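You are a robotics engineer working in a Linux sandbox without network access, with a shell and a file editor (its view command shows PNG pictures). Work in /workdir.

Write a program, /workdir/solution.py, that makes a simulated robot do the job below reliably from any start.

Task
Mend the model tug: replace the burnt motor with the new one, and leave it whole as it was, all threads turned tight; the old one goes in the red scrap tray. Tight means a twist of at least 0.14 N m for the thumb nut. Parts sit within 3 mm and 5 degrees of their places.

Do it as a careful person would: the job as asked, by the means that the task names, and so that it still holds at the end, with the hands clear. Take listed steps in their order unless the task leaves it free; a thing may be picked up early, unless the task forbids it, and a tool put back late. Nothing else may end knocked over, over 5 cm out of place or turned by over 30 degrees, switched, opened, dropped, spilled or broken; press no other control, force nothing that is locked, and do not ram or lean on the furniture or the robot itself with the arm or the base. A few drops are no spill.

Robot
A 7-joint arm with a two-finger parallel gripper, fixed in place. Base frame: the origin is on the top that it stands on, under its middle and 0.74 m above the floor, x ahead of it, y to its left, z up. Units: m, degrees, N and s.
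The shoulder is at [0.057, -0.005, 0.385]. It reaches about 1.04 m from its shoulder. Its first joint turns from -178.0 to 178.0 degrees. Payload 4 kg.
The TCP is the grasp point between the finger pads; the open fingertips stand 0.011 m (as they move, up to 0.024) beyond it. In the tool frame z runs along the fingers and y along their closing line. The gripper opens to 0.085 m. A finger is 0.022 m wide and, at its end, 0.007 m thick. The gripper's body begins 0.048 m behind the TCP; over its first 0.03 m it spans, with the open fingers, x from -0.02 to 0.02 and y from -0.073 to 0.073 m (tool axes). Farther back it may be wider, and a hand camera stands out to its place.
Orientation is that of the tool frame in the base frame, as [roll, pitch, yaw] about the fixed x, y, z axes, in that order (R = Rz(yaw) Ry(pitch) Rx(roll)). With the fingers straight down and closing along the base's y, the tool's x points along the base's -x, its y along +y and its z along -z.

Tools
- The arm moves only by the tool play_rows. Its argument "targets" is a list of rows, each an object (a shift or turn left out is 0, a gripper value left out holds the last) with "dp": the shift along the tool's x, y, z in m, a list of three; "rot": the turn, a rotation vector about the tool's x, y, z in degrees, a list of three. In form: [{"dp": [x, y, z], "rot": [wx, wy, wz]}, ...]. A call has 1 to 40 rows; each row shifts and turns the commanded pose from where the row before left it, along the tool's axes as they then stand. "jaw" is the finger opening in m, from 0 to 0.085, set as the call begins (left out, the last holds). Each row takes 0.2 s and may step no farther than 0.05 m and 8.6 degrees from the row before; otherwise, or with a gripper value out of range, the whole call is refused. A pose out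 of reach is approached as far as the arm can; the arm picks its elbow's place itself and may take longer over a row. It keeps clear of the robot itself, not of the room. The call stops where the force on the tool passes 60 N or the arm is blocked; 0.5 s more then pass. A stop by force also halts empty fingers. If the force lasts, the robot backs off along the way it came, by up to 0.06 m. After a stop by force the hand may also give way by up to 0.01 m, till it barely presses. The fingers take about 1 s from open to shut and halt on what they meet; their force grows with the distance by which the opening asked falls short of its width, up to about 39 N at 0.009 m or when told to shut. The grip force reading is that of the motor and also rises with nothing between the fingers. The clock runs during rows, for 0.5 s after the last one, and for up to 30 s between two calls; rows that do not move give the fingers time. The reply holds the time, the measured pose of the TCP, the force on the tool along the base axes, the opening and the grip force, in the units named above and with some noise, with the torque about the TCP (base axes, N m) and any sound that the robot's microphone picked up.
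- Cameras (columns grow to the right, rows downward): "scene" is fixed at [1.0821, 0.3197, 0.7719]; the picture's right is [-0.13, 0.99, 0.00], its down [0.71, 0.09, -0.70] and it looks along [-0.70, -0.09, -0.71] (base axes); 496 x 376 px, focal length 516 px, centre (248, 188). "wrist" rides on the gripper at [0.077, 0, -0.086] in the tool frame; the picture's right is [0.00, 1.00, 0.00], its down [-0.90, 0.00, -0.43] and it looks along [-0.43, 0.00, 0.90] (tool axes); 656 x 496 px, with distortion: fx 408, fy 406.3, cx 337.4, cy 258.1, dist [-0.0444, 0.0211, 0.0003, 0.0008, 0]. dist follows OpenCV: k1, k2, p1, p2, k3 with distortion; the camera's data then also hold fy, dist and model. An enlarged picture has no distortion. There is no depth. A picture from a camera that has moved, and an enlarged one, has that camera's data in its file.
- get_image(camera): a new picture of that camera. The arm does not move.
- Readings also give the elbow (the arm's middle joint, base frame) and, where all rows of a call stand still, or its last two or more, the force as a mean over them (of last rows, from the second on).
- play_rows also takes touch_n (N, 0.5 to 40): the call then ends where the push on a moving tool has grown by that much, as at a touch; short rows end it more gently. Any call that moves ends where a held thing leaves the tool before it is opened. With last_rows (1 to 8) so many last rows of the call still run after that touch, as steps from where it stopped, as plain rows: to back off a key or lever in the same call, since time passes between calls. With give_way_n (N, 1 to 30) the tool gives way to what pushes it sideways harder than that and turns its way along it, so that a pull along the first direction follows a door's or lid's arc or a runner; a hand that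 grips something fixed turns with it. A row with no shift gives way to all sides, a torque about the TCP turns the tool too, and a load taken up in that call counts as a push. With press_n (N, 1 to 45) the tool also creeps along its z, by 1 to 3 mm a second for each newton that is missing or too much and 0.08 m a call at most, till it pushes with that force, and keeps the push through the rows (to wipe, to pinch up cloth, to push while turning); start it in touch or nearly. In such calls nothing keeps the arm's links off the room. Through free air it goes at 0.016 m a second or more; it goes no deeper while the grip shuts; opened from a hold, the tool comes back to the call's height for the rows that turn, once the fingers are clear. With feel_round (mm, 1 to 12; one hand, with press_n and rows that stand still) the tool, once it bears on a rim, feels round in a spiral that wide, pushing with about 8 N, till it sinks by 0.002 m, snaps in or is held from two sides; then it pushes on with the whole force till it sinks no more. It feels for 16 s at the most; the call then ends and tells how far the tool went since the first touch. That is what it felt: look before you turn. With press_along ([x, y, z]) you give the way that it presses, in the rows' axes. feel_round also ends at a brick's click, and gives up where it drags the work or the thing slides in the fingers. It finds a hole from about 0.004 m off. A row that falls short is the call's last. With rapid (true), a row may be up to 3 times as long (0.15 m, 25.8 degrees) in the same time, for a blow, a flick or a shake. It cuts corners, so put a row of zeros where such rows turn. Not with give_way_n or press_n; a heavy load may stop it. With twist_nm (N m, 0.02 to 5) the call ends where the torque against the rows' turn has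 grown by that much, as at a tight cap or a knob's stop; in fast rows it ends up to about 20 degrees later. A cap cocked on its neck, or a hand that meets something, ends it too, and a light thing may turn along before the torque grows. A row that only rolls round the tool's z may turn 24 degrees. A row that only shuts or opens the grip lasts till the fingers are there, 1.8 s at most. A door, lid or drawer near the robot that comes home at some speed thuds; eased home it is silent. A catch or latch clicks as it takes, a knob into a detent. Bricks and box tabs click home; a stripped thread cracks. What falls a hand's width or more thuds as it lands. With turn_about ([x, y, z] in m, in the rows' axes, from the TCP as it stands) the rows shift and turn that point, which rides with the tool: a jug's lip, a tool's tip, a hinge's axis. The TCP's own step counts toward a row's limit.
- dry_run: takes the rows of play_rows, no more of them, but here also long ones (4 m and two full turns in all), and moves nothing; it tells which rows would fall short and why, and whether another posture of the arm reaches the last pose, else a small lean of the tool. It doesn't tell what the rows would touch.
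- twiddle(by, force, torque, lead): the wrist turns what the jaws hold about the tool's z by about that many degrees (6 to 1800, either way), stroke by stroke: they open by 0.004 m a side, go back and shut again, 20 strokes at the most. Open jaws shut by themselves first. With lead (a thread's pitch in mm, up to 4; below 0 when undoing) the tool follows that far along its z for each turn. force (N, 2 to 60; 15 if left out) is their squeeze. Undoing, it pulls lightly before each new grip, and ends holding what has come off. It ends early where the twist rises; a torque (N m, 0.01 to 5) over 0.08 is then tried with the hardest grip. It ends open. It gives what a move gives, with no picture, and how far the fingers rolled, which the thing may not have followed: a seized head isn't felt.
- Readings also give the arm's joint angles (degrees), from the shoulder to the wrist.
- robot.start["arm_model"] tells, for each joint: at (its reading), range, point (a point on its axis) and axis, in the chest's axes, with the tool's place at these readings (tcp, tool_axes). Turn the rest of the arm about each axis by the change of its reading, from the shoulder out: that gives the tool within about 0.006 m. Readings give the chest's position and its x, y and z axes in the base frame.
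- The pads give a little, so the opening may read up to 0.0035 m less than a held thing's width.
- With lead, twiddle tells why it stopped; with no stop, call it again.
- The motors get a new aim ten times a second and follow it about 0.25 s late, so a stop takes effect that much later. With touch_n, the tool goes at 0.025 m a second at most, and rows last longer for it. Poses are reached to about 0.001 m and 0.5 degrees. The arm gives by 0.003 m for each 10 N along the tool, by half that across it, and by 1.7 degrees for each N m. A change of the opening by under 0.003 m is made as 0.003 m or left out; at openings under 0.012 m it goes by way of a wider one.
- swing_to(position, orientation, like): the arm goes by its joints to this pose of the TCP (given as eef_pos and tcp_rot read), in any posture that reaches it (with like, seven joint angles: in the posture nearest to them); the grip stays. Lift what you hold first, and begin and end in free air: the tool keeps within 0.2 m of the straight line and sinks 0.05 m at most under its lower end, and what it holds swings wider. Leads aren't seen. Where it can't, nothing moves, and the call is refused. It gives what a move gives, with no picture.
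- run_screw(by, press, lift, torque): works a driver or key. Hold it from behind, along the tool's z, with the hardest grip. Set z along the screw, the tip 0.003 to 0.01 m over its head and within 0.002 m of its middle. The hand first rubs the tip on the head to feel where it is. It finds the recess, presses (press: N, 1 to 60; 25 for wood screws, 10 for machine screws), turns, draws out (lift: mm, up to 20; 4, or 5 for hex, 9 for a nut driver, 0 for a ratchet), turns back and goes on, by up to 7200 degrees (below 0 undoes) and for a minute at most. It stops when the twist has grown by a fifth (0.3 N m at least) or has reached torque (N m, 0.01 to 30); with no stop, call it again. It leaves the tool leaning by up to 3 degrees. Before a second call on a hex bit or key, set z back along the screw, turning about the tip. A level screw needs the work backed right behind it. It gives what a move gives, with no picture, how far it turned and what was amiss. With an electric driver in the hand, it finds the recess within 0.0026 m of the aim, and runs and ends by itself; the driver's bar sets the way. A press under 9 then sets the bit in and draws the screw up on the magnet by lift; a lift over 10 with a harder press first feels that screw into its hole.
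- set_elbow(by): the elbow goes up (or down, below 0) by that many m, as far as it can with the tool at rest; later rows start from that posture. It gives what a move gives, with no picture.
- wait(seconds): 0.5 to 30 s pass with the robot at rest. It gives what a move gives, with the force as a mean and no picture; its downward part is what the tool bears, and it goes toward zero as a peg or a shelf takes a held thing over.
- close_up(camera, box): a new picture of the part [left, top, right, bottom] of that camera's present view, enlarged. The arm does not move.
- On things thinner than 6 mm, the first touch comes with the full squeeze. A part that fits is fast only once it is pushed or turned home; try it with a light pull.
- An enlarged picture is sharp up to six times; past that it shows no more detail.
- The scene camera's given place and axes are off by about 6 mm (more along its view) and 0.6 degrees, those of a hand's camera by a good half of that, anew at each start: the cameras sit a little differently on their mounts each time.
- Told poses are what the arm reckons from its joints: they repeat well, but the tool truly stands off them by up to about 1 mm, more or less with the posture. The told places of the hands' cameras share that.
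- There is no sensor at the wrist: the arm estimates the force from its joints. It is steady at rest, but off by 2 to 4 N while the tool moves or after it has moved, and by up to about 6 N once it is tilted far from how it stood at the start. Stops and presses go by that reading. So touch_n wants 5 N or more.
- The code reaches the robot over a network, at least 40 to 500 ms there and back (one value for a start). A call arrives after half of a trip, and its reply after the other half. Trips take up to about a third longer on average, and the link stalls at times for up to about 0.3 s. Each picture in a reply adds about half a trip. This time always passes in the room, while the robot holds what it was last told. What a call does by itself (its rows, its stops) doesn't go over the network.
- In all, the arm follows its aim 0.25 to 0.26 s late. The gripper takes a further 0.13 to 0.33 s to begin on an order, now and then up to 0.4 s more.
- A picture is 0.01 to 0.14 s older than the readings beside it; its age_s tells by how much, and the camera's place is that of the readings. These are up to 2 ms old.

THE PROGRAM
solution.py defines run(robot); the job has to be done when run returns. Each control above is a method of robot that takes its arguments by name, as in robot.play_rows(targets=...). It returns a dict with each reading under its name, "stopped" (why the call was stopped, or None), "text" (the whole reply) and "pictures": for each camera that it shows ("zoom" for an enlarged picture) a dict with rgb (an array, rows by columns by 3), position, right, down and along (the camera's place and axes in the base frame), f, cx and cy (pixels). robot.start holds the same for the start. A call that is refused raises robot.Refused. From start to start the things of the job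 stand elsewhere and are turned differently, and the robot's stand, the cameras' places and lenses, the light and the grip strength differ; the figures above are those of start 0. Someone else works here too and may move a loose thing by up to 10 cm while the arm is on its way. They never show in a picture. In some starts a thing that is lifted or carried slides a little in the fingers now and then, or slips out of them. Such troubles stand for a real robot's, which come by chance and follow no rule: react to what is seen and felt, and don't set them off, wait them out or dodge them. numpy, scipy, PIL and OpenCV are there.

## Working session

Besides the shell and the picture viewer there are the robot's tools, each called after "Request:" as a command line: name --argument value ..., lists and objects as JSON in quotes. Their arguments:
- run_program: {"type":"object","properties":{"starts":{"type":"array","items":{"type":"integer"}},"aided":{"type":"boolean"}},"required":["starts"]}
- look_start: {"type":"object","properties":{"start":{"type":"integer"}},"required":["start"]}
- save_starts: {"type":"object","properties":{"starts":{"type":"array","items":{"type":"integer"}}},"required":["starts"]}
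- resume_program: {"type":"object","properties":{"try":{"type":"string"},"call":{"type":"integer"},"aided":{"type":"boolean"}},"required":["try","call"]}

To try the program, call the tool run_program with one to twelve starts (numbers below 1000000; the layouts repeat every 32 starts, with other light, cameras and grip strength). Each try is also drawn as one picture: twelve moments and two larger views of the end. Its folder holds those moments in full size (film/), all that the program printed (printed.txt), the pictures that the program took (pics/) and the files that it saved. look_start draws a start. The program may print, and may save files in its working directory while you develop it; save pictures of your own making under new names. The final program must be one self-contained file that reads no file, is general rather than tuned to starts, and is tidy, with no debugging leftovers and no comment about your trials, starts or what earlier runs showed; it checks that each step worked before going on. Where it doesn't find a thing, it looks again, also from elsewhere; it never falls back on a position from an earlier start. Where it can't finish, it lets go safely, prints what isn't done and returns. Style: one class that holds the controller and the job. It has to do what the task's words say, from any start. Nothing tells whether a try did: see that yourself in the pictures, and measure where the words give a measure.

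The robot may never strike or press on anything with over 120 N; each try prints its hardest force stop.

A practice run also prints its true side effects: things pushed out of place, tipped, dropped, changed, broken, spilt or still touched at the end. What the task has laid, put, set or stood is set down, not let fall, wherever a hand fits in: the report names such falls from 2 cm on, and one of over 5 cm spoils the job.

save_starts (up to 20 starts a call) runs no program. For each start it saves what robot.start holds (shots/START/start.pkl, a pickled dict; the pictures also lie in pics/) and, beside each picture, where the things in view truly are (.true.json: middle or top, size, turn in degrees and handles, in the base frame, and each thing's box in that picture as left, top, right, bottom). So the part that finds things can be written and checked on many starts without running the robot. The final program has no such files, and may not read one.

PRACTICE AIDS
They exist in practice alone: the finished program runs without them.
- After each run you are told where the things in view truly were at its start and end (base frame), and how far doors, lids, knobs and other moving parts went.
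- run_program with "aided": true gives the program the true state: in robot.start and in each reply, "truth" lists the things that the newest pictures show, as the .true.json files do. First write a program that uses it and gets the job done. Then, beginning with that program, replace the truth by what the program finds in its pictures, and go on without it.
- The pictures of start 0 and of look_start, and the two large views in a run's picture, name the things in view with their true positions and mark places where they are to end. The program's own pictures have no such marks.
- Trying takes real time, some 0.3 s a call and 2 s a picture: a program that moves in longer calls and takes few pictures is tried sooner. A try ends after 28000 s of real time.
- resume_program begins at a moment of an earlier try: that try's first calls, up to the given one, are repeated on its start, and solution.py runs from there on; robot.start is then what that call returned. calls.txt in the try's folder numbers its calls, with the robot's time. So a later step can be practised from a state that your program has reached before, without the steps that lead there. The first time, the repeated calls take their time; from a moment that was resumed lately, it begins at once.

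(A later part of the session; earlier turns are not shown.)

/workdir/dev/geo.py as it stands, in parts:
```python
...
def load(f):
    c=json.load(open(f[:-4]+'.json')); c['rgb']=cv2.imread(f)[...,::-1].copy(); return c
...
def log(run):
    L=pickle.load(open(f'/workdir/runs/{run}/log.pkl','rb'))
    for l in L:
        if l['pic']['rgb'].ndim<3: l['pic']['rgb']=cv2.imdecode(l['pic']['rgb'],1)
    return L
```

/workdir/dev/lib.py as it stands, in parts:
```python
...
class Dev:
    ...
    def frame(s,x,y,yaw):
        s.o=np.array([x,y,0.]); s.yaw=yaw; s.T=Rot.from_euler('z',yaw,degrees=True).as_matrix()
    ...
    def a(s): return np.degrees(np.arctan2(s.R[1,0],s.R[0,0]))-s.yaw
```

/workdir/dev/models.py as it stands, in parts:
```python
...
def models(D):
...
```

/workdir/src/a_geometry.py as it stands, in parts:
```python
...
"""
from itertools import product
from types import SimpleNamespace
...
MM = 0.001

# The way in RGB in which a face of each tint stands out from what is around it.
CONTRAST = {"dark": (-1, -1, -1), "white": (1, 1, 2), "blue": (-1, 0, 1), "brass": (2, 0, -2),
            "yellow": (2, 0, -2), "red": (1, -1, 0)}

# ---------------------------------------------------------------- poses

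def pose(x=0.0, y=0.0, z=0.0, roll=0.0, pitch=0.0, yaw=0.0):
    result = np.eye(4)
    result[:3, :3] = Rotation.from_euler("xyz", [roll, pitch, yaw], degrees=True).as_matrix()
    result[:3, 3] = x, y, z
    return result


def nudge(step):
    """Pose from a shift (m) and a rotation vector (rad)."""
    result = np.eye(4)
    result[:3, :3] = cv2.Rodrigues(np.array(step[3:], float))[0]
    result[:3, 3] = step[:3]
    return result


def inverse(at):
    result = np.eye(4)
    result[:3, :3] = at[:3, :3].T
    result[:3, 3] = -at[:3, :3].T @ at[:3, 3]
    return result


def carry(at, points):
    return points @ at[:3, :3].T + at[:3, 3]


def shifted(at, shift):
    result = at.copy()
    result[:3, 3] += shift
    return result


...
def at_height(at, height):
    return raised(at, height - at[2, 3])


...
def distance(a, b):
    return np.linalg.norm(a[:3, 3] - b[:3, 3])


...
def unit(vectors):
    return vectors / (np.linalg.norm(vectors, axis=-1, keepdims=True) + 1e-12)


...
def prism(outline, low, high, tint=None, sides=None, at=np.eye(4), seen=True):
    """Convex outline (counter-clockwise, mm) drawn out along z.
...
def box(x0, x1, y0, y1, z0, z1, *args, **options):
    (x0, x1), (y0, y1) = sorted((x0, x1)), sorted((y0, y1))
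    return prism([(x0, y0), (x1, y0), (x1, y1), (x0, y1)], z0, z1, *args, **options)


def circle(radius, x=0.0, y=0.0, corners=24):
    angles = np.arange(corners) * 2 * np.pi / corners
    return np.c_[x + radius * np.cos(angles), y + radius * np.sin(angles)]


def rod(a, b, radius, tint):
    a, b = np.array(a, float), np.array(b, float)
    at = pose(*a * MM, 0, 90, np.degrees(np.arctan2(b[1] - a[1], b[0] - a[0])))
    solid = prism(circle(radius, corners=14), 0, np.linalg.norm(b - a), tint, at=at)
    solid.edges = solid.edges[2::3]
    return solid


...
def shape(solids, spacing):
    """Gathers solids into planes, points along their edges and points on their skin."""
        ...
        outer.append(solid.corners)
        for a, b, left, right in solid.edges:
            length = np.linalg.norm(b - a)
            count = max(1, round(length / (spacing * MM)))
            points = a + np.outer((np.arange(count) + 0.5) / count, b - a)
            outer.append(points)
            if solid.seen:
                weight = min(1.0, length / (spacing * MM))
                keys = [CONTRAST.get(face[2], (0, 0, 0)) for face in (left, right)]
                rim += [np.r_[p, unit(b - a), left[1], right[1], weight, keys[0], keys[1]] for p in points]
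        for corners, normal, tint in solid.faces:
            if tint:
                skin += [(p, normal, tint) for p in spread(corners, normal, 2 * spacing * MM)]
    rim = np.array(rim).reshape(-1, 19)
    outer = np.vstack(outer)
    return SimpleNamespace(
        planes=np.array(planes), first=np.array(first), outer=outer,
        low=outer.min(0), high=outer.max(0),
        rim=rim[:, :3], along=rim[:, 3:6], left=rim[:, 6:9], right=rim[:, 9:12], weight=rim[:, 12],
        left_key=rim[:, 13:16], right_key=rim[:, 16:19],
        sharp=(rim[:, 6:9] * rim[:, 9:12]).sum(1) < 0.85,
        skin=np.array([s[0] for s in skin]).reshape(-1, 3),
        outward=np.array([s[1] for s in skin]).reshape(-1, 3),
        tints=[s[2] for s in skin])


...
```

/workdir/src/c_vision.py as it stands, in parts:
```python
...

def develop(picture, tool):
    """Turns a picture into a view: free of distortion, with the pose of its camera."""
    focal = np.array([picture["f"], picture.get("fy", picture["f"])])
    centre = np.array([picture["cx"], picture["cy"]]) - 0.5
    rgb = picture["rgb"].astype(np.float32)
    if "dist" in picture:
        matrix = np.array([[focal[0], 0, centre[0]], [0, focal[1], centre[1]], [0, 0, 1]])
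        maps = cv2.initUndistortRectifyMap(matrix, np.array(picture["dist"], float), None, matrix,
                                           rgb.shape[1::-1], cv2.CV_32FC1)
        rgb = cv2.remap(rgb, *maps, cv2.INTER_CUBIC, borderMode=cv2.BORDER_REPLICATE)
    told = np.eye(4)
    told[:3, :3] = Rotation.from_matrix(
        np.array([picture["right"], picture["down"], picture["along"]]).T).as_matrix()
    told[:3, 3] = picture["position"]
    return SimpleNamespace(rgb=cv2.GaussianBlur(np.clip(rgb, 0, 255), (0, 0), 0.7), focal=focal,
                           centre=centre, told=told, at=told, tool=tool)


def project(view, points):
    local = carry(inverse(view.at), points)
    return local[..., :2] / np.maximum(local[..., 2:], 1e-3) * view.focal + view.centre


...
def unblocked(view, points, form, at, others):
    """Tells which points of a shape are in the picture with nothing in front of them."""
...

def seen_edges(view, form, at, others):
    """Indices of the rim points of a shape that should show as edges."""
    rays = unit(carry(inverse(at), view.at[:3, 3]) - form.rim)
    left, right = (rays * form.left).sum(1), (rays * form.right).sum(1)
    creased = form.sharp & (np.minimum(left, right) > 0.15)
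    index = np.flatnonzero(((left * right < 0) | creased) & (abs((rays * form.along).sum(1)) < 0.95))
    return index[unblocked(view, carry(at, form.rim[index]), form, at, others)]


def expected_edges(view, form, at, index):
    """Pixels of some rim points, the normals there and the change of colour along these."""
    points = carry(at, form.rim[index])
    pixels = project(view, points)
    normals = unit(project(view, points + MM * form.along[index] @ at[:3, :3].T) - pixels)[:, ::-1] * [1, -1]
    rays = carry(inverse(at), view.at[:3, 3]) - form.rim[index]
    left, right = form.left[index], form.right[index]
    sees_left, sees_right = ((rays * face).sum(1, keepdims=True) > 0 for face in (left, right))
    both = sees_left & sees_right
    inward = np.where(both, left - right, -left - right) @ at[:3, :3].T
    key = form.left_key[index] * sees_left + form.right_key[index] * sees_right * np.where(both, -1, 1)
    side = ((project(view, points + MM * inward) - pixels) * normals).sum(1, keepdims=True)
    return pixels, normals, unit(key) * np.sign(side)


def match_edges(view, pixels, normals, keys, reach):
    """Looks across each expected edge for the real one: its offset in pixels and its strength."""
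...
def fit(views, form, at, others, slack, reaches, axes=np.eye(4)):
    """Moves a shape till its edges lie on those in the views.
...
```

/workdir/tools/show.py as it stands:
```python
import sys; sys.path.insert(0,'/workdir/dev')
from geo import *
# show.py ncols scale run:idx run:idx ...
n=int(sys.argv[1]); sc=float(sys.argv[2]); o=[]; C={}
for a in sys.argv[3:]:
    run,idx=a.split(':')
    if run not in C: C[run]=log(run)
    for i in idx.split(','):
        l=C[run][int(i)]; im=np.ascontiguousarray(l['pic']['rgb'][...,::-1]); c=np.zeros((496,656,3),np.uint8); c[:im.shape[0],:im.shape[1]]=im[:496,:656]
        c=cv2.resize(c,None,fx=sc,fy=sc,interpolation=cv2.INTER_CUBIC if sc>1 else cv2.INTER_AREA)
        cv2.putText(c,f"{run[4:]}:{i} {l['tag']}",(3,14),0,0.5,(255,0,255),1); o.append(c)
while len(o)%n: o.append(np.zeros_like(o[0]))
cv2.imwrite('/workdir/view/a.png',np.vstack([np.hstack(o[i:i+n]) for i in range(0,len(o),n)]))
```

```bash
cd /workdir; cat > /tmp/a.py <<'E'
exec(open('/workdir/dev/base.py').read())
D,CAM=pickle.load(open('/workdir/dev/dim.pkl','rb')); M=models(D)
V={}
for n,f in (('a','155'),('b','156'),('c','160')):
    V[n]=develop(geo.load(f'/workdir/runs/012_start1/pics/{f}_zoom.png'),None)
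t=[x for x in json.load(open('/workdir/runs/012_start1/pics/154_wrist.true.json')) if x['name']=='tug hull'][0] if 0 else None
import json
tr=json.load(open('/workdir/runs/012_start1/pics/154_wrist.true.json')); tr=tr if isinstance(tr,list) else list(tr.values())[0]
t=[x for x in tr if x['name']=='tug hull'][0]; H=pose(*t['centre'][:2],yaw=t['yaw'])
cam=np.zeros(6)
for n,f in (('a','154'),('c','159')):
    w=develop(geo.load(f'/workdir/runs/012_start1/pics/{f}_wrist.png'),None); w.hand=[]
    A=fit([w],M['hull'],H,[],(5,5,7,.5,.5,1),(12,8,6,4,3,2,2)); print((A-H)[:3,3]*1000)
    for k in ('ab' if n=='a' else 'c'): V[k].at=inverse(A)@V[k].told
def tri(*obs):
    A=np.zeros((3,3)); b=np.zeros(3)
    for n,u,v in obs:
        w=V[n]; d=unit(w.at[:3,:3]@np.r_[(np.array([u,v])-w.centre)/w.focal,1]); Mx=np.eye(3)-np.outer(d,d); A+=Mx; b+=Mx@w.at[:3,3]
    return np.linalg.solve(A,b)*1000
def onz(n,u,v,z):
    w=V[n]; d=w.at[:3,:3]@np.r_[(np.array([u,v])-w.centre)/w.focal,1]; return (w.at[:3,3]+d*(z/1000-w.at[2,3])/d[2])*1000
print('posts',tri(('a',182,170),('c',229,325)),tri(('a',444,171),('c',216,182)),tri(('a',194,455),('c',414,325)),tri(('a',432,455),('c',426,182)))
print('brass',tri(('a',314,112),('c',185,260)),'gear',tri(('b',315,266),('c',500,228)),'stop',tri(('b',314,215),('c',452,228)))
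for z in (85,87,89): print(z,onz('a',166,139,z),onz('a',201,198,z),onz('a',180,426,z),onz('a',212,473,z))
print(onz('a',239,96,88),onz('a',389,127,88),onz('b',270,230,80),onz('b',360,300,80))
E
python3 /tmp/a.py;  python3 tools/show.py 3 1 020_start58:$(python3 - <<'E'
import sys; sys.path.insert(0,'/workdir/dev')
from geo import *
L=log('020_start58'); print(len(L)-1)
E
) 020_start36:-1,-2 020_start37:-1,-2 020_start41:36; cat runs/020_start{36,37,58}/printed.txt | cut -c1-250
```

```text
bad set new motor 0.004911770733358325
bad set blue motor clamp 0.004998226972326058
not engaged
bad set tug deckhouse 0.04450075448046199
bad set new motor 0.004589733087109572
bad set blue motor clamp 0.004699859432259427
bad set thumb nut 0.015102404157498892
not engaged
found tug deckhouse [ 0.11 -0.15  0.04] -> (array([ 0.123, -0.15 ,  0.04 ]), 1.0, 0)
bad set tug deckhouse 0.04439912641872651
STOP 27.6 [ 0.0045 -0.0051  0.1759] stopped in row 1: the held thing left the tool; the commanded pose is now the measured one 0.044
LOST tug deckhouse at [ 0.0045 -0.0051  0.1759] None now (array([ 0.   , -0.002,  0.103]), 0.0, 3) (array([-0.029, -0.004,  0.144]), 3.0, 3) (array([ 0.035, -0.004,  0.144]), 0.0, 3)
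STOP 299.4 [-0.0003  0.0005  0.1758] stopped in row 4: the held thing left the tool; the commanded pose is now the measured one 0.0
LOST burnt motor at [-0.0003  0.0005  0.1758] None now (array([-0.006,  0.001,  0.088]), -1.0, 7)  
slid burnt motor [-0.  0. -1.] 5
slid new motor [-0.  1. -1.] 3
not engaged
slid tug deckhouse [-0.  1.  5.] 1
bad set tug deckhouse 0.04470185712881874Traceback (most recent call last):
  File "/tmp/a.py", line 8, in <module>
    tr=json.load(open('/workdir/runs/012_start1/pics/154_wrist.true.json')); tr=tr if isinstance(tr,list) else list(tr.values())[0]
                 ~~~~^^^^^^^^^^^^^^^^^^^^^^^^^^^^^^^^^^^^^^^^^^^^^^^^^^^^^
FileNotFoundError: [Errno 2] No such file or directory: '/workdir/runs/012_start1/pics/154_wrist.true.json'
```

View /workdir/view/a.png

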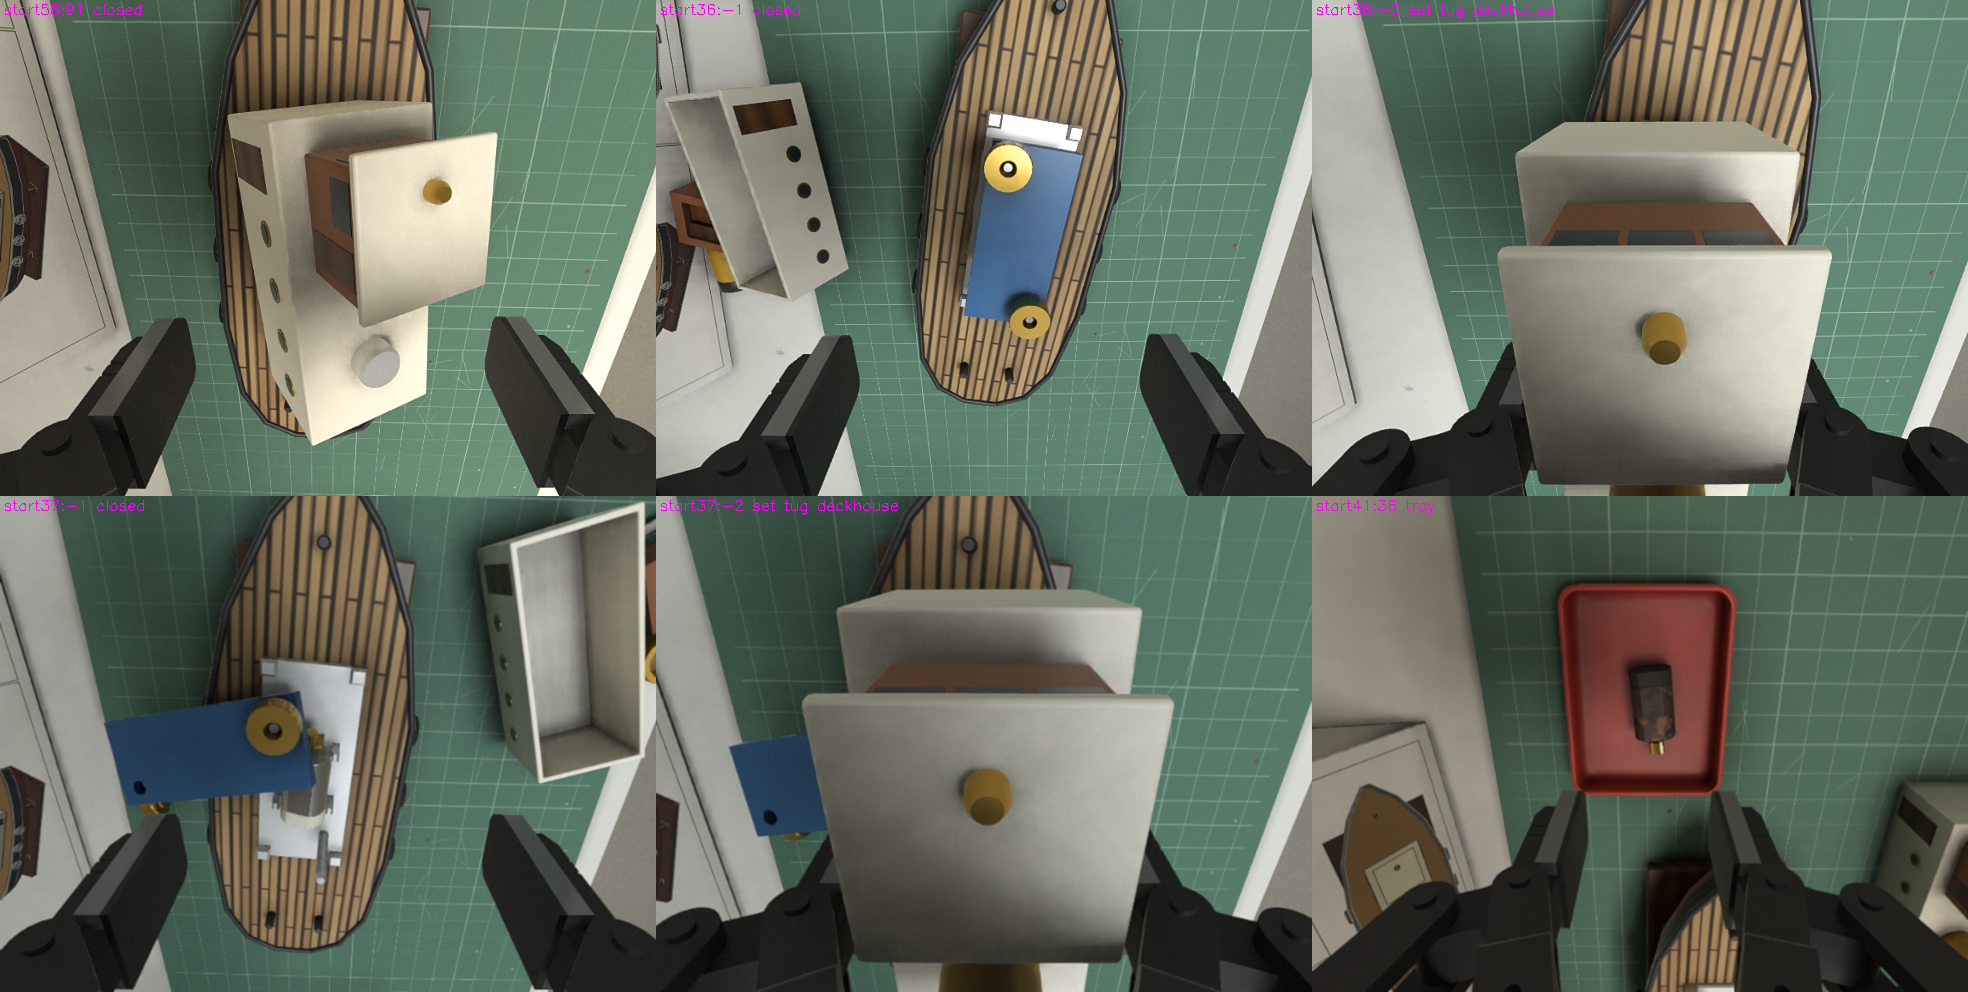

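```bash
cd /workdir; sed -i "s#^tr=json.load.*#tr=json.load(open([f for f in __import__('glob').glob('/workdir/shots/1/**/*scene.true.json',recursive=True)][0])); tr=tr if isinstance(tr,list) else [x for x in tr.values() if isinstance(x,list)][0]#" /tmp/a.py; python3 /tmp/a.py; python3 - <<'E'
import json,glob,numpy as np
from scipy.spatial.transform import Rotation as R
for s in range(32):
    tr=[]
    for f in glob.glob(f'/workdir/shots/{s}/**/*.true.json',recursive=True):
        t=json.load(open(f)); tr+=t if isinstance(t,list) else [x for x in t.values() if isinstance(x,list)][0]
    d={t['name']:t for t in tr}; h=d['tug hull']; T=R.from_euler('z',h['yaw'],degrees=True).as_matrix(); L=lambda p:(T.T@(np.array(p)-h['centre'])*1000).round().astype(int)[:2]
    m=d.get('new motor'); l=d.get('leaflet')
    print(s,h['centre'][:2],h['yaw'],'base',L([0.06,0,0]),'motor',m and (L(m['centre']).tolist(),round((m['yaw']-h['yaw']+180)%360-180),round(float(np.hypot(m['centre'][0]-.06,m['centre'][1])),3)),'leaf',l and (L(l['centre']).tolist(),round((l['yaw']-h['yaw']+180)%360-180)))
E
```

```text
0 [0.462, 0.26] 45.0 base [-468  100] motor ([-112, 99], 148, 0.356) leaf NoneTraceback (most recent call last):
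  File "/tmp/a.py", line 9, in <module>
    t=[x for x in tr if x['name']=='tug hull'][0]; H=pose(*t['centre'][:2],yaw=t['yaw'])
      ~~~~~~~~~~~~~~~~~~~~~~~~~~~~~~~~~~~~~~~~^^^
IndexError: list index out of range
Traceback (most recent call last):
  File "<stdin>", line 7, in <module>
KeyError: 'tug hull'
```

```bash
cd /workdir; find shots/1 -type f; for f in $(find shots/1 -name '*.true.json'); do head -c 600 $f; echo; done
```

```text
shots/1/start.pkl
shots/1/pics/000_wrist.true.json
shots/1/pics/000_scene.png
shots/1/pics/000_wrist.json
shots/1/pics/000_scene.json
shots/1/pics/000_scene.true.json
shots/1/pics/000_wrist.png
{"time_s": 0.0, "things": [{"name": "new motor", "centre": [0.319, -0.109, 0.02], "size": [0.051, 0.024, 0.02], "yaw": -37.0, "tilt": 0, "foot_top_z": [0.01, 0.03]}, {"name": "tug deckhouse", "centre": [0.51, -0.143, 0.102], "size": [0.127, 0.058, 0.06], "yaw": 0.0, "tilt": 0, "foot_top_z": [0.072, 0.132]}, {"name": "tug wheelhouse", "centre": [0.544, -0.143, 0.143], "size": [0.046, 0.044, 0.04], "yaw": 0.0, "tilt": 0, "foot_top_z": [0.123, 0.163]}, {"name": "yellow funnel", "centre": [0.48, -0.143, 0.143], "size": [0.028, 0.027, 0.04], "yaw": 0.0, "tilt": 0, "foot_top_z": [0.123, 0.163]}, {"n
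{"time_s": 0.0, "things": [{"name": "new motor", "centre": [0.319, -0.109, 0.02], "size": [0.051, 0.024, 0.02], "yaw": -37.0, "tilt": 0, "foot_top_z": [0.01, 0.03], "box": [139, 312, 172, 331]}, {"name": "tug deckhouse", "centre": [0.51, -0.143, 0.102], "size": [0.127, 0.058, 0.06], "yaw": 0.0, "tilt": 0, "foot_top_z": [0.072, 0.132], "box": [208, 210, 279, 273]}, {"name": "tug wheelhouse", "centre": [0.544, -0.143, 0.143], "size": [0.046, 0.044, 0.04], "yaw": 0.0, "tilt": 0, "foot_top_z": [0.123, 0.163], "box": [239, 189, 275, 225]}, {"name": "yellow funnel", "centre": [0.48, -0.143, 0.143], 
```

```bash
cd /workdir; sed -i "s/x\['name'\]=='tug hull'\]\[0\]; H/x['name']=='tug deckhouse'][0]; H/" /tmp/a.py; python3 /tmp/a.py; python3 - <<'E'
import json,glob,numpy as np
from scipy.spatial.transform import Rotation as R
for s in range(32):
    tr=[]
    for f in glob.glob(f'/workdir/shots/{s}/**/*.true.json',recursive=True): tr+=json.load(open(f))['things']
    d={t['name']:t for t in tr}; h=d['tug deckhouse']; T=R.from_euler('z',h['yaw'],degrees=True).as_matrix(); L=lambda p:(T.T@(np.array(p)-h['centre'])*1000).round().astype(int)[:2].tolist()
    m=d.get('new motor'); l=d.get('leaflet')
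    print(s,h['centre'][:2],int(h['yaw']),'J1',L([0.06,0,0]),'mot',m and (L(m['centre']),round((m['yaw']-h['yaw']+180)%360-180),round(float(np.hypot(m['centre'][0]-.06,m['centre'][1])),2)),'lf',l and (L(l['centre']),round((l['yaw']-h['yaw']+180)%360-180)),end=' | ' if s%2==0 else '\n')
E
```

```text
[ 2.63 -0.3   7.39]
[-1.05 -0.79  3.39]
posts [16.6  14.4  86.71] [ 16.8  -14.64  85.83] [-15.79  14.49  86.33] [-15.82 -14.64  85.4 ]
brass [22.74 -0.23 87.15] gear [-29.87  -0.07  76.98] stop [-22.09  -0.04  77.39]
85 [18.97 16.39 85.  ] [12.87 12.76 85.  ] [-13.22  16.34  85.  ] [-19.12  12.64  85.  ]
87 [19.04 16.15 87.  ] [13.03 12.56 87.  ] [-12.7   16.09  87.  ] [-18.52  12.45  87.  ]
89 [19.12 15.9  89.  ] [13.19 12.37 89.  ] [-12.18  15.85  89.  ] [-17.92  12.25  89.  ]
[23.33  8.01 88.  ] [20.36 -8.07 88.  ] [-24.08   5.73  80.  ] [-33.66  -6.01  80.  ]
0 [0.462, 0.26] 45 J1 [-468, 100] mot ([-112, 99], 148, 0.36) lf None | 1 [0.51, -0.143] 0 J1 [-450, 143] mot ([-191, 34], -37, 0.28) lf ([35, 264], 0)
2 [0.057, -0.51] -90 J1 [-510, 3] mot ([-222, 98], 172, 0.3) lf None | 3 [0.093, 0.51] 90 J1 [-510, 33] mot ([-268, -71], -168, 0.26) lf None
4 [0.51, -0.143] 0 J1 [-450, 143] mot ([-229, -31], 24, 0.28) lf ([49, 309], -9) | 5 [0.51, -0.043] 0 J1 [-450, 43] mot ([-233, -72], 117, 0.25) lf ([-2, 293], 1)
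6 [0.426, 0.295] 45 J1 [-467, 50] mot ([-228, 107], -166, 0.25) lf ([122, 330], 17) | 7 [0.391, 0.33] 45 J1 [-467, 1] mot ([-43, 107], -4, 0.44) lf None
8 [0.295, -0.426] -45 J1 [-467, 135] mot ([-311, -41], 1, 0.24) lf ([59, 269], 4) | 9 [0.143, 0.51] 90 J1 [-510, 83] mot ([-208, 110], -20, 0.3) lf ([-3, 275], 4)
10 [0.462, 0.26] 45 J1 [-468, 100] mot ([-88, 96], -17, 0.38) lf ([64, 308], -9) | 11 [0.51, -0.043] 0 J1 [-450, 43] mot ([-246, -72], 44, 0.23) lf ([34, 311], -15)
12 [0.51, -0.143] 0 J1 [-450, 143] mot ([-237, -51], -11, 0.29) lf ([-37, 271], 1) | 13 [0.462, 0.26] 45 J1 [-468, 100] mot ([-194, -90], 17, 0.33) lf ([32, 312], -14)
14 [0.462, 0.26] 45 J1 [-468, 100] mot ([-64, -103], -173, 0.45) lf ([28, 296], -3) | 15 [0.51, -0.043] 0 J1 [-450, 43] mot ([-148, 112], 14, 0.31) lf None
16 [0.51, -0.143] 0 J1 [-450, 143] mot ([-205, -21], -92, 0.29) lf None | 17 [0.462, 0.26] 45 J1 [-468, 100] mot ([-47, 101], -160, 0.42) lf ([78, 274], -4)
18 [0.093, 0.51] 90 J1 [-510, 33] mot ([-208, 52], 167, 0.3) lf None | 19 [0.143, 0.51] 90 J1 [-510, 83] mot ([-193, 92], -121, 0.32) lf None
20 [0.093, 0.51] 90 J1 [-510, 33] mot ([-179, 91], 108, 0.34) lf None | 21 [0.426, 0.295] 45 J1 [-467, 50] mot ([-227, 39], 64, 0.24) lf ([52, 276], 4)
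22 [0.51, -0.043] 0 J1 [-450, 43] mot ([-160, 104], 61, 0.3) lf None | 23 [0.462, 0.26] 45 J1 [-468, 100] mot ([-69, 102], 59, 0.4) lf None
24 [0.093, 0.51] 90 J1 [-510, 33] mot ([-156, -105], 93, 0.38) lf ([116, 299], 1) | 25 [0.462, 0.26] 45 J1 [-468, 100] mot ([-96, 100], 103, 0.37) lf ([-45, 279], 6)
26 [0.51, -0.043] 0 J1 [-450, 43] mot ([-237, -70], -61, 0.24) lf ([94, 265], 2) | 27 [0.143, 0.51] 90 J1 [-510, 83] mot ([-9, 96], -155, 0.5) lf None
28 [0.143, 0.51] 90 J1 [-510, 83] mot ([-203, -68], -134, 0.34) lf None | 29 [0.143, 0.51] 90 J1 [-510, 83] mot ([-36, 89], 171, 0.47) lf ([83, 312], 1)
30 [0.462, 0.26] 45 J1 [-468, 100] mot ([-197, -54], -79, 0.31) lf ([7, 307], 3) | 31 [0.462, 0.26] 45 J1 [-468, 100] mot ([-134, -102], 39, 0.39) lf None
```

```bash
cd /workdir; python3 - <<'E'
s=open('src/a_geometry.py').read()
old=s[s.index("# The way in RGB"):s.index("\n\n# ---------------------------------------------------------------- poses")]
new='''# For each tint: log(red / green) and log(blue / green) against the mat's, their tolerance, the range of
# log brightness against the mat's, and the way in RGB in which it stands out from what is around it.
TINTS = {
    "mat": (0.0, 0.0, 0.10, -1.2, 0.8, (0, 0, 0)),
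    "white": (0.29, 0.07, 0.11, -0.75, 3.0, (1, 1, 2)),
    "dark": (0.35, 0.06, 0.16, -5.0, -0.35, (-1, -1, -1)),
    "wood": (0.47, -0.13, 0.13, -1.2, 0.8, (0, 0, 0)),
    "brown": (0.62, -0.03, 0.16, -1.8, 0.4, (0, 0, 0)),
    "brass": (0.46, -0.54, 0.19, -1.3, 3.0, (1, 0, -1)),
    "blue": (-0.10, 0.45, 0.17, -1.5, 1.0, (-1, 0, 1)),
    "red": (0.90, 0.09, 0.22, -1.8, 0.6, (1, -1, 0)),
}
'''
s=s.replace(old,new).replace("keys = [CONTRAST.get(face[2], (0, 0, 0)) for face in (left, right)]","keys = [TINTS[face[2]][5] if face[2] else (0, 0, 0) for face in (left, right)]")
s=s.replace("tints=[s[2] for s in skin])","tints=np.array([list(TINTS).index(s[2]) for s in skin], int))")
open('src/a_geometry.py','w').write(s)
E
cat > src/b_models.py <<'E'


# ---------------------------------------------------------------- the things

MAT_TOP, DECK_TOP, TRAY_FLOOR = 0.010, 0.072, 0.014
STUDS = {"fore nut": (40, 13), "aft nut": (-40, -13)}
SIGNS = list(product((1, -1), repeat=2))
ALONG_X = pose(roll=90, yaw=90)


def hull_solids():
    """The hull on its stand; the origin is on the table under the motor, x points to the bow."""
    port = [(-145, 12), (-135, 32), (-110, 46), (-60, 53), (30, 53), (80, 43), (120, 24), (145, 3)]
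    deck = [(x, -y) for x, y in port] + port[::-1]
    plain = {"seen": False}
    return ([prism(deck, 45, 71.9, "wood", "", **plain), prism(np.multiply(deck, 0.8), 20, 45, **plain),
             box(-88, 88, -42, 42, 10, 22, **plain), box(-59.4, 59.4, -25, 25, 72, 75, "white", ""),
             box(20.4, 23.4, -8, 8, 75, 87.5, **plain), box(-34, -21, -7, 7, 75, 79, **plain)]
            + [rod((*a, 72.1), (*b, 72.1), 1.9, "dark") for a, b in zip(deck, deck[1:] + deck[:1])]
            + [box(52 * s, 60 * s, 18 * t, 25.5 * t, 75, 82, **plain) for s, t in SIGNS]
            + [box(13 * s, 19 * s, 12.5 * t, 16.4 * t, 75, 86.5, **plain) for s, t in SIGNS]
            + [prism(circle(3, x, y, 8), 75, 114, **plain) for x, y in STUDS.values()]
            + [prism(circle(3, x, y, 8), 72, 85, **plain) for x, y in ((113, 0), (-112, 16), (-112, -16))])


def deckhouse_solids(at=np.eye(4)):
    return [box(-63.4, 63.4, -28.9, 28.9, -25.5, 25, "white", at=at),
            prism(circle(9, -30, 0, 16), 25, 34.5, at=at), box(20, 48, -14, 14, 25, 32, at=at, seen=False)]


def wheelhouse_solids(at=np.eye(4)):
    return [box(-22.8, 22.8, -21.8, 21.8, 14.5, 17.2, "white", "", at=at),
            box(-19.5, 19.5, -19.5, 19.5, -17.5, 14.5, "brown", at=at),
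            prism(circle(2.5, 8, 0, 8), 17.2, 22.5, at=at, seen=False)]


def funnel_solids(at=np.eye(4)):
    return [prism(circle(13.4), -20, 12.2, "", "brass", at=at), prism(circle(13.7), 12.2, 20, "", "dark", at=at),
            prism(circle(11.3), 0, 20.1, at=at)]


def motor_solids(cap, can, flats):
    section = np.delete(np.clip(circle(11.85), (-12, -9.8), (12, 9.8)), [5, 6, 7, 17, 18, 19], 0)
    return [prism(section, -20, 12.1, can, at=ALONG_X), prism(section, 12.1, 20, cap, at=ALONG_X),
            prism(circle(4.1, corners=14), -31, -24, "brass", at=ALONG_X),
            box(-19.9, 12, -6.1, 6.1, -9.9, 9.9, flats, "", seen=flats != can)]


def tray_solids():
    return [box(-57, 57, -42, 42, 10, 14, "red", seen=False),
            *[box(56 * s, 60 * s, -38, 38, 14, 32, "red") for s in (1, -1)],
            *[box(-53, 53, 41 * s, 45 * s, 14, 32, "red") for s in (1, -1)]]


def tip_reach(opening):
    """How far the fingertips stand beyond the TCP; they swing forward as they shut."""
    return np.sqrt(0.0575 ** 2 - (opening / 2 - 0.0057) ** 2) - 0.033


@cache
def hand_shapes(opening_mm):
    """The fingers alone and the whole hand with its camera, in the tool frame."""
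    w, tip = opening_mm / 2, tip_reach(opening_mm * MM) / MM
    fingers = []
    for at in (ALONG_X, pose(yaw=180) @ ALONG_X):
        fingers += [box(w, w + 7.3, tip - 38, tip, -11, 11, at=at),
                    prism([(w + 2, tip - 45), (w + 17, tip - 45), (w + 16, tip - 26), (w + 13, tip - 18),
                           (w + 2, tip - 18)], -8, 8, at=at),
                    prism([(w, tip - 58), (w + 31, tip - 58), (w + 31, tip - 47), (w + 15, tip - 38),
                           (w, tip - 38)], -14, 14, at=at),
                    prism([(6, -95), (52, -95), (w + 33, tip - 56), (w + 27, tip - 48), (w, tip - 50)],
                          -20, 20, at=at)]
    body = [box(-20, 20, -30, 30, -70, -48), box(-38, 38, -43, 43, -160, -70), box(60, 102, -22, 22, -122, -78),
            box(-55, 86, -45, 45, -165, -120), box(-56, -30, -30, 30, -127, -88),
            prism(circle(48, corners=8), -360, -165)]
    return shape(fingers, 8), shape(fingers + body, 8)


def part(solids, spacing, cue, twins=((0, 0, 0),), rests=((0, 0),), pinches=()):
    """A thing with the tint to seek it by, the turns that leave it alike and the ways it can lie.

    A pinch is the closing line (axis of the thing), the width there, the point between
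    the pads, how far the fingertips may reach past that point (all mm) and its cost.
    """
    return SimpleNamespace(form=shape(solids, spacing), cue=cue, pinches=pinches,
                           twins=[pose(0, 0, 0, *turn) for turn in twins],
                           rests=[pose(0, 0, 0, *rest) for rest in rests])


def motor(cap, can, flats):
    return part(motor_solids(cap, can, flats), 2, cap, [(0, 0, 0), (180, 0, 0)], [(0, 0), (90, 0), (0, 90)],
                [(1, 24, (0, 0, 0), (5, 2), 0), (0, 51, (-5.5, 0, 0), (5,), 20), (2, 20, (0, 0, 0), (5, 2), 30)])


ROUND = [(0, 0, yaw) for yaw in range(0, 360, 15)]
ANY_FACE = [(0, 0), (180, 0), (90, 0), (-90, 0), (0, 90), (0, -90)]
NUT = part([prism(circle(10.95), -7, 7, "brass", ""), prism(circle(3.83, corners=16), -7.1, 7.1)], 2, "brass",
           ROUND, [(0, 0), (90, 0)], [(1, 21, (0, 0, 0), (5, 2), 0), (2, 14, (0, 0, 0), (5,), 30)])
PARTS = {
    "hull": part(hull_solids(), 5, "wood"),
    "tray": part(tray_solids(), 4, "red", [(0, 0, 0), (0, 0, 180)]),
    "deckhouse": part(deckhouse_solids(), 4, "white", rests=ANY_FACE, pinches=[
        (1, 58, (0, 0, 13), (9,), 0), (1, 58, (42, 0, 0), (9,), 30), (1, 58, (-42, 0, 0), (9,), 30),
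        (2, 51, (0, 15, 0), (9,), 30), (2, 51, (0, -15, 0), (9,), 30),
        (2, 51, (-52, 0, 0), (6,), 40), (2, 51, (56, 0, 0), (6,), 40)]),
    "wheelhouse": part(wheelhouse_solids(), 3, "brown", rests=ANY_FACE, pinches=[
        (1, 44, (0, 0, 10), (8,), 0), (0, 46, (0, 0, 10), (8,), 0), (2, 40, (0, 0, 2.5), (8,), 30)]),
    "funnel": part(funnel_solids(), 3, "brass", ROUND, [(0, 0), (180, 0), (90, 0)], [
        (1, 27, (0, 0, 4), (8, 4), 0), (1, 27, (0, 0, -6), (8, 4), 10)]),
    "clamp": part([box(-50, 50, -22, 22, -3.95, 3.95, "blue"),
                   *[prism(circle(3.6, x, y, 16), -4.05, 4.05) for x, y in STUDS.values()]], 3, "blue",
                  [(0, 0, 0), (0, 0, 180)], [(0, 0), (180, 0), (90, 0), (0, 90)], [
        (1, 44, (0, 0, 0), (2.5,), 0), (1, 44, (25, 0, 0), (2.5,), 25), (1, 44, (-25, 0, 0), (2.5,), 25),
        (2, 8, (0, 0, 0), (5,), 30)]),
    "fore nut": NUT,
    "aft nut": NUT,
    "burnt motor": motor("dark", "dark", "dark"),
    "new motor": motor("white", "", "white"),
}

# Where each part belongs, on what.
SEATS = {
    "deckhouse": ("hull", pose(z=0.0975)),
    "wheelhouse": ("deckhouse", pose(x=0.034, z=0.043)),
    "funnel": ("deckhouse", pose(x=-0.030, z=0.0455)),
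    "clamp": ("hull", pose(z=0.099)),
    "burnt motor": ("hull", pose(z=0.085)),
    "new motor": ("hull", pose(z=0.085)),
    **{nut: ("hull", pose(x * MM, y * MM, 0.110)) for nut, (x, y) in STUDS.items()},
}


def whole_tug(spacing, *more):
    house = SEATS["deckhouse"][1]
    return shape(hull_solids() + deckhouse_solids(house) + wheelhouse_solids(house @ SEATS["wheelhouse"][1])
                 + funnel_solids(house @ SEATS["funnel"][1]) + list(more), spacing)
E
sed -i 's/^from itertools import product/from functools import cache\nfrom itertools import product/' src/a_geometry.py
python3 - <<'E'
s=open('/workdir/src/c_vision.py').read()
s=s.replace("centre=centre, told=told, at=told, tool=tool)","centre=centre, told=told, at=told, tool=tool, hand=[], mat=mat_colour(rgb), maps=None)")
s=s.replace('''def develop(''','''def mat_colour(rgb):
    """Log colour of the green mat, by which all tints are judged."""
    logs = np.log(np.maximum(rgb[::4, ::4].reshape(-1, 3), 0) + 6)
    green = logs[(logs[:, 1] - logs[:, 0] > 0.18) & (logs[:, 1] > logs[:, 2]) & (logs[:, 1] > 3.8)]
    return np.median(green, 0) if len(green) > 0.03 * len(logs) else np.array([4.37, 4.67, 4.52])


def tint_likeness(view, colours):
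    """How like each tint some colours are, from 0 to 1."""
    red, green, blue = np.moveaxis(np.log(colours + 6) - view.mat.astype(np.float32), -1, 0)
    return np.array([np.exp(-((red - green - r) ** 2 + (blue - green - b) ** 2) / (2 * wide ** 2))
                     * np.clip(0.5 + np.minimum(green - low, high - green) / 0.4, 0, 1)
                     for r, b, wide, low, high, _ in TINTS.values()])


def develop(''')
s+='''

def seen_skin(view, form, at, others):
    rays = unit(carry(inverse(at), view.at[:3, 3]) - form.skin)
    index = np.flatnonzero((rays * form.outward).sum(1) > 0.25)
    return index[unblocked(view, carry(at, form.skin[index]), form, at, others)]


def likeness(view, form, at, others):
    """How well a shape at a pose explains a view (0 to 1), and what share of it is in sight."""
    edges = seen_edges(view, form, at, others + view.hand)
    skin = seen_skin(view, form, at, others + view.hand)
    if len(edges) < 12 or len(skin) < 3:
        return 0.0, 0.0
    offset, strength = match_edges(view, *expected_edges(view, form, at, edges), 3)
    grain = max(1.0, 0.3 * MM * view.focal[0] / distance(view.at, at))
    outline = np.average(strength * np.exp(-0.5 * (offset / grain) ** 2), weights=form.weight[edges])
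    u, v = np.round(project(view, carry(at, form.skin[skin]))).astype(int).T
    colour = tint_likeness(view, view.rgb[v, u])[form.tints[skin], np.arange(len(skin))].mean()
    share = form.weight[edges].sum() / form.weight[facing_edges(view, form, at)].sum()
    return outline ** 0.65 * colour ** 0.35, share


def search_maps(view):
    """Blurred maps of the tints and of edges in eight directions."""
    if view.maps is None:
        dx, dy = (cv2.Sobel(view.rgb, cv2.CV_32F, *order) / 8 for order in ((1, 0), (0, 1)))
        xx, xy, yy = (dx * dx).sum(2), (dx * dy).sum(2), (dy * dy).sum(2)
        angle, strength = np.arctan2(2 * xy, xx - yy), (xx + yy) / (xx + yy + 40)
        edges = [cv2.dilate(strength * np.clip(np.cos(angle - k * np.pi / 4), 0, 1) ** 2, np.ones((3, 3)))
                 for k in range(8)]
        view.maps = np.array([cv2.GaussianBlur(layer.astype(np.float32), (0, 0), 1.2)
                              for layer in [*tint_likeness(view, view.rgb), *edges]])
    return view.maps


def sweep(view, form, at, others, radius):
    """Slides a shape over the level, by up to radius, to where it suits a view best: (worth, pose)."""
    edges = seen_edges(view, form, at, others + view.hand)
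    skin = seen_skin(view, form, at, others + view.hand)
    if len(edges) < 12 or len(skin) < 3:
        return 0.0, at
    edges, skin = edges[::1 + len(edges) // 150], skin[::1 + len(skin) // 200]
    pixels, normals, _ = expected_edges(view, form, at, edges)
    directions = np.round(np.arctan2(normals[:, 1], normals[:, 0]) / (np.pi / 8)).astype(int) % 8
    pixels = np.r_[pixels, project(view, carry(at, form.skin[skin]))]
    layers = np.r_[len(TINTS) + directions, form.tints[skin]]
    weights = np.r_[form.weight[edges] / form.weight[edges].sum(), np.full(len(skin), 0.6 / len(skin))]
    line = np.arange(-radius, radius, 2.5 * distance(view.at, at) / view.focal[0])
    shifts = np.array([(x, y, 0) for x in line for y in line if x * x + y * y <= radius ** 2])
    slides = project(view, at[:3, 3] + shifts) - project(view, at[:3, 3])
    maps = search_maps(view)
    u, v = (np.clip(np.round(pixels[:, k] + slides[:, k, None]).astype(int), 0, maps.shape[2 - k] - 1)
            for k in (0, 1))
    worth = maps[layers, v, u] @ weights
    return worth.max(), shifted(at, shifts[worth.argmax()])


def on_level(view, pixel, height):
    ray = view.at[:3, :3] @ np.r_[(np.array(pixel) - view.centre) / view.focal, 1]
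    return view.at[:3, 3] + ray * (height - view.at[2, 3]) / min(ray[2], -0.05)


def patches(view, tint, size, count):
    """The pixels at the hearts of the clearest patches of a tint, about size pixels across."""
    strength = cv2.GaussianBlur(search_maps(view)[list(TINTS).index(tint)], (0, 0), max(1, size / 5))
    found = []
    while len(found) < count and strength.max() > 0.15:
        found.append(cv2.minMaxLoc(strength)[3])
        cv2.circle(strength, found[-1], int(size) + 1, 0, -1)
    return found


def calibrate(views, form, at):
    """Finds how the hand camera sits on its mount, from views of one shape from several sides.

    Returns the camera's correction, the shape's pose and the misfit that is left (px).
    """
    sightings = []
    for view in views:
        seen = sweep(view, form, at, [], 0.012)[1]
        seen = fit([view], form, seen, [], (5, 5, 6, 0.5, 0.5, 2), (10, 8, 6, 4, 3, 3, 2, 2))
        index = seen_edges(view, form, seen, view.hand)
        sightings.append((view, form.rim[index], *expected_edges(view, form, seen, index)[:2]))

    def unpack(x):
        return nudge(x[:6] * [MM, MM, MM, 0.002, 0.002, 0.002]), at @ pose(x[6] * MM, x[7] * MM, yaw=x[8])

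    def misfit(x):
        mount, placed = unpack(x)
        parts = [x[:6] * 0.5]
        for view, points, pixels, normals in sightings:
            view.at = view.told @ mount
            parts.append(((project(view, carry(placed, points)) - pixels) * normals).sum(1))
        return np.concatenate(parts)

    best = least_squares(misfit, np.zeros(9)).x
    return (*unpack(best), np.sqrt(np.mean(misfit(best) ** 2)))
'''
old=s[s.index("def seen_edges"):s.index("def expected_edges")]
new='''def facing_edges(view, form, at):
    """Indices of the rim points of a shape that lie on an outline or a crease."""
    rays = unit(carry(inverse(at), view.at[:3, 3]) - form.rim)
    left, right = (rays * form.left).sum(1), (rays * form.right).sum(1)
    creased = form.sharp & (np.minimum(left, right) > 0.15)
    return np.flatnonzero(((left * right < 0) | creased) & (abs((rays * form.along).sum(1)) < 0.95))


def seen_edges(view, form, at, others):
    index = facing_edges(view, form, at)
    return index[unblocked(view, carry(at, form.rim[index]), form, at, others)]


'''
s=s.replace(old,new)
open('/workdir/src/c_vision.py','w').write(s)
E
cat > dev/base.py <<'E'
import sys, pickle, time, json, glob; sys.path.insert(0,'/workdir/dev')
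import geo
for f in sorted(glob.glob('/workdir/src/[a-d]_*.py')): exec(compile(open(f).read(),f,'exec'))
np.set_printoptions(precision=2, suppress=True, linewidth=170)
NAMES={'tug hull':('hull',(0,0,-0.062)),'tug deckhouse':('deckhouse',(0,0,-0.0045)),'tug wheelhouse':('wheelhouse',(0,0,-0.0025)),'yellow funnel':('funnel',(0,0,0)),'thumb nut':('fore nut',(0,0,0)),"thumb nut'":('aft nut',(0,0,0)),'blue motor clamp':('clamp',(0,0,0)),'new motor':('new motor',(0.0055,0,0)),'burnt motor':('burnt motor',(0.0055,0,0)),'red scrap tray':('tray',(0,0,-0.021))}
def truths(tr): return {m:pose(*tr[n]['centre'],yaw=tr[n]['yaw'])@pose(*off) for n,(m,off) in NAMES.items() if n in tr}
def mkview(l):
    T=np.eye(4); T[:3,:3]=l['R']; T[:3,3]=l['p']; v=develop(l['pic'],T)
    v.hand=[(hand_shapes(round(l['o']*1000))[0],T,0.0015)]; v.tag=l['tag']; v.truth=truths(l['truth']); v.o=l['o']
    return v
def draw(v,items,sc=2):
    im=cv2.resize(v.rgb[...,::-1].astype(np.uint8),None,fx=sc,fy=sc,interpolation=cv2.INTER_CUBIC)
    for form,at,others in items:
        i=seen_edges(v,form,at,others+v.hand)
        for p in project(v,carry(at,form.rim[i])): cv2.circle(im,tuple(np.round(((p+0.5)*sc-0.5)*16).astype(int)),12,(255,0,255),-1,16,4)
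    return im
def montage(ims,n):
    h=max(i.shape[0] for i in ims); w=max(i.shape[1] for i in ims); o=[np.pad(i,((0,h-i.shape[0]),(0,w-i.shape[1]),(0,0))) for i in ims]
    while len(o)%n: o.append(o[0]*0)
    cv2.imwrite('/workdir/view/a.png',np.vstack([np.hstack(o[i:i+n]) for i in range(0,len(o),n)]))
def err(a,b):
    d=inverse(b)@a; return np.r_[d[:3,3]*1000,Rotation.from_matrix(d[:3,:3]).as_rotvec(degrees=True)]
E
cat > /tmp/a.py <<'E'
exec(open('/workdir/dev/base.py').read())
D,CAM=pickle.load(open('/workdir/dev/dim.pkl','rb')); tug=whole_tug(4); MO={}
for run in sorted(x.split('/')[-2] for x in glob.glob('/workdir/runs/0[12][09]_*/log.pkl')):
    L=geo.log(run); V=[mkview(l) for l in L[:8] if l['tag']=='closed']; H=at_height(V[0].truth['deckhouse'],0); t=time.time()
    mount,at,rms=calibrate(V,tug,H@pose(*np.random.uniform(-.004,.004,2),yaw=np.random.uniform(-1.5,1.5))); MO[run]=mount
    print(run,len(V),err(mount,np.eye(4)),'rms %.2f'%rms,err(at,H)[[0,1,5]],err(mount,nudge(CAM[run])) if run in CAM else '','%.1f'%(time.time()-t))
pickle.dump(MO,open('/workdir/dev/mounts.pkl','wb'))
E
python3 /tmp/a.py
```

```text
019_start0 3 [-1.92  1.99  6.36 -0.2  -0.05  0.16] rms 0.57 [-1.39 -0.29  0.25] [ 0.19  0.59 -0.2   0.04  0.02 -0.15] 0.7
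019_start11 3 [ 0.56 -0.55  4.31 -0.08 -0.18 -0.14] rms 0.22 [ 0.09 -1.19 -0.28]  0.7
019_start12 3 [ 4.03 -1.75 -5.93 -0.36  0.06 -0.06] rms 0.19 [ 0.22 -0.69  0.48]  0.7
019_start16 3 [-2.88  2.6  -5.33  0.03 -0.34 -0.01] rms 0.18 [ 0.41 -0.48 -0.25]  0.5
019_start2 3 [ 1.45  2.18 -7.23  0.02 -0.12 -0.05] rms 0.19 [0.78 0.06 0.01] [ 0.29 -0.42 -0.37 -0.01 -0.04  0.04] 0.6
019_start3 3 [ 1.77 -0.44  4.65  0.42  0.09 -0.1 ] rms 0.26 [-0.14 -0.61  0.24] [-0.15 -0.31 -0.26 -0.05  0.12 -0.2 ] 0.6
019_start4 3 [ 0.06  0.86 -7.09  0.24  0.19  0.1 ] rms 0.21 [-0.52  0.02 -0.29]  0.5
019_start5 3 [ 0.69  2.38 -0.4   0.16 -0.25 -0.1 ] rms 0.30 [-0.56  0.53 -0.24] [-0.38  0.06 -0.16  0.03 -0.03  0.16] 0.6
019_start6 3 [ 0.76  2.32  3.17 -0.24 -0.01 -0.15] rms 0.21 [-0.22 -0.22 -0.04]  0.5
019_start7 3 [ 0.94 -1.45 -5.7  -0.06 -0.14 -0.01] rms 0.18 [0.58 0.17 0.05]  0.8
019_start8 3 [ 1.92 -1.59 -5.75 -0.14  0.2   0.13] rms 0.16 [ 0.37  0.42 -0.07]  0.6
019_start9 3 [ 0.1   0.16 -7.75 -0.1   0.06  0.07] rms 0.33 [-0.   -0.67 -0.1 ]  0.6
020_start33 3 [-3.21 -1.01  3.83  0.22  0.2   0.19] rms 0.18 [ 0.44 -0.62 -0.2 ] [ 0.19 -0.4  -0.24 -0.02 -0.02  0.12] 0.6
020_start36 3 [-2.09 -2.28  1.2  -0.    0.07  0.1 ] rms 0.14 [-0.91 -0.3   0.22]  0.6
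020_start37 3 [ 0.17  3.    5.85 -0.39  0.31 -0.62] rms 2.32 [-0.95  0.1   1.54]  0.5
020_start4 3 [ 0.03  0.97 -7.05  0.24  0.2   0.09] rms 0.20 [-0.57 -0.03 -0.28] [ 0.05 -0.38 -0.35 -0.19 -0.06  0.19] 0.5
020_start41 3 [ 0.43  2.85 -3.39  0.15 -0.05 -0.02] rms 0.32 [ 0.85 -0.13 -0.23]  0.6
020_start43 3 [ 1.89  2.35 -1.46  0.14 -0.43 -0.22] rms 0.22 [0.88 0.19 0.19]  0.6
020_start44 3 [ 2.78 -1.75  5.91 -0.21 -0.18 -0.2 ] rms 0.17 [ 0.43 -0.01  0.08] [-0.25 -0.11 -0.32  0.    0.05 -0.11] 0.6
020_start48 3 [ 4.34 -0.39  1.14  0.16 -0.4  -0.17] rms 0.20 [-0.69 -0.77 -0.06] [ 0.15 -0.05 -0.26 -0.05 -0.01  0.04] 0.5
020_start50 3 [-5.47 -3.29 -0.33 -0.06  0.01  0.1 ] rms 0.20 [ 0.08 -1.13  0.17]  0.8
020_start53 3 [ 0.37 -1.4   2.53 -0.21 -0.28 -0.11] rms 0.19 [0.24 0.3  0.06] [-0.1  -0.02 -0.13 -0.01  0.03 -0.04] 0.5
020_start58 3 [ 0.13  3.09  5.13 -0.07 -0.15  0.11] rms 0.43 [-0.12 -0.7   0.11]  0.5
020_start68 3 [-1.02 -1.29  2.96  0.04 -0.35 -0.07] rms 0.25 [-0.74 -0.44  0.06]  0.5
```

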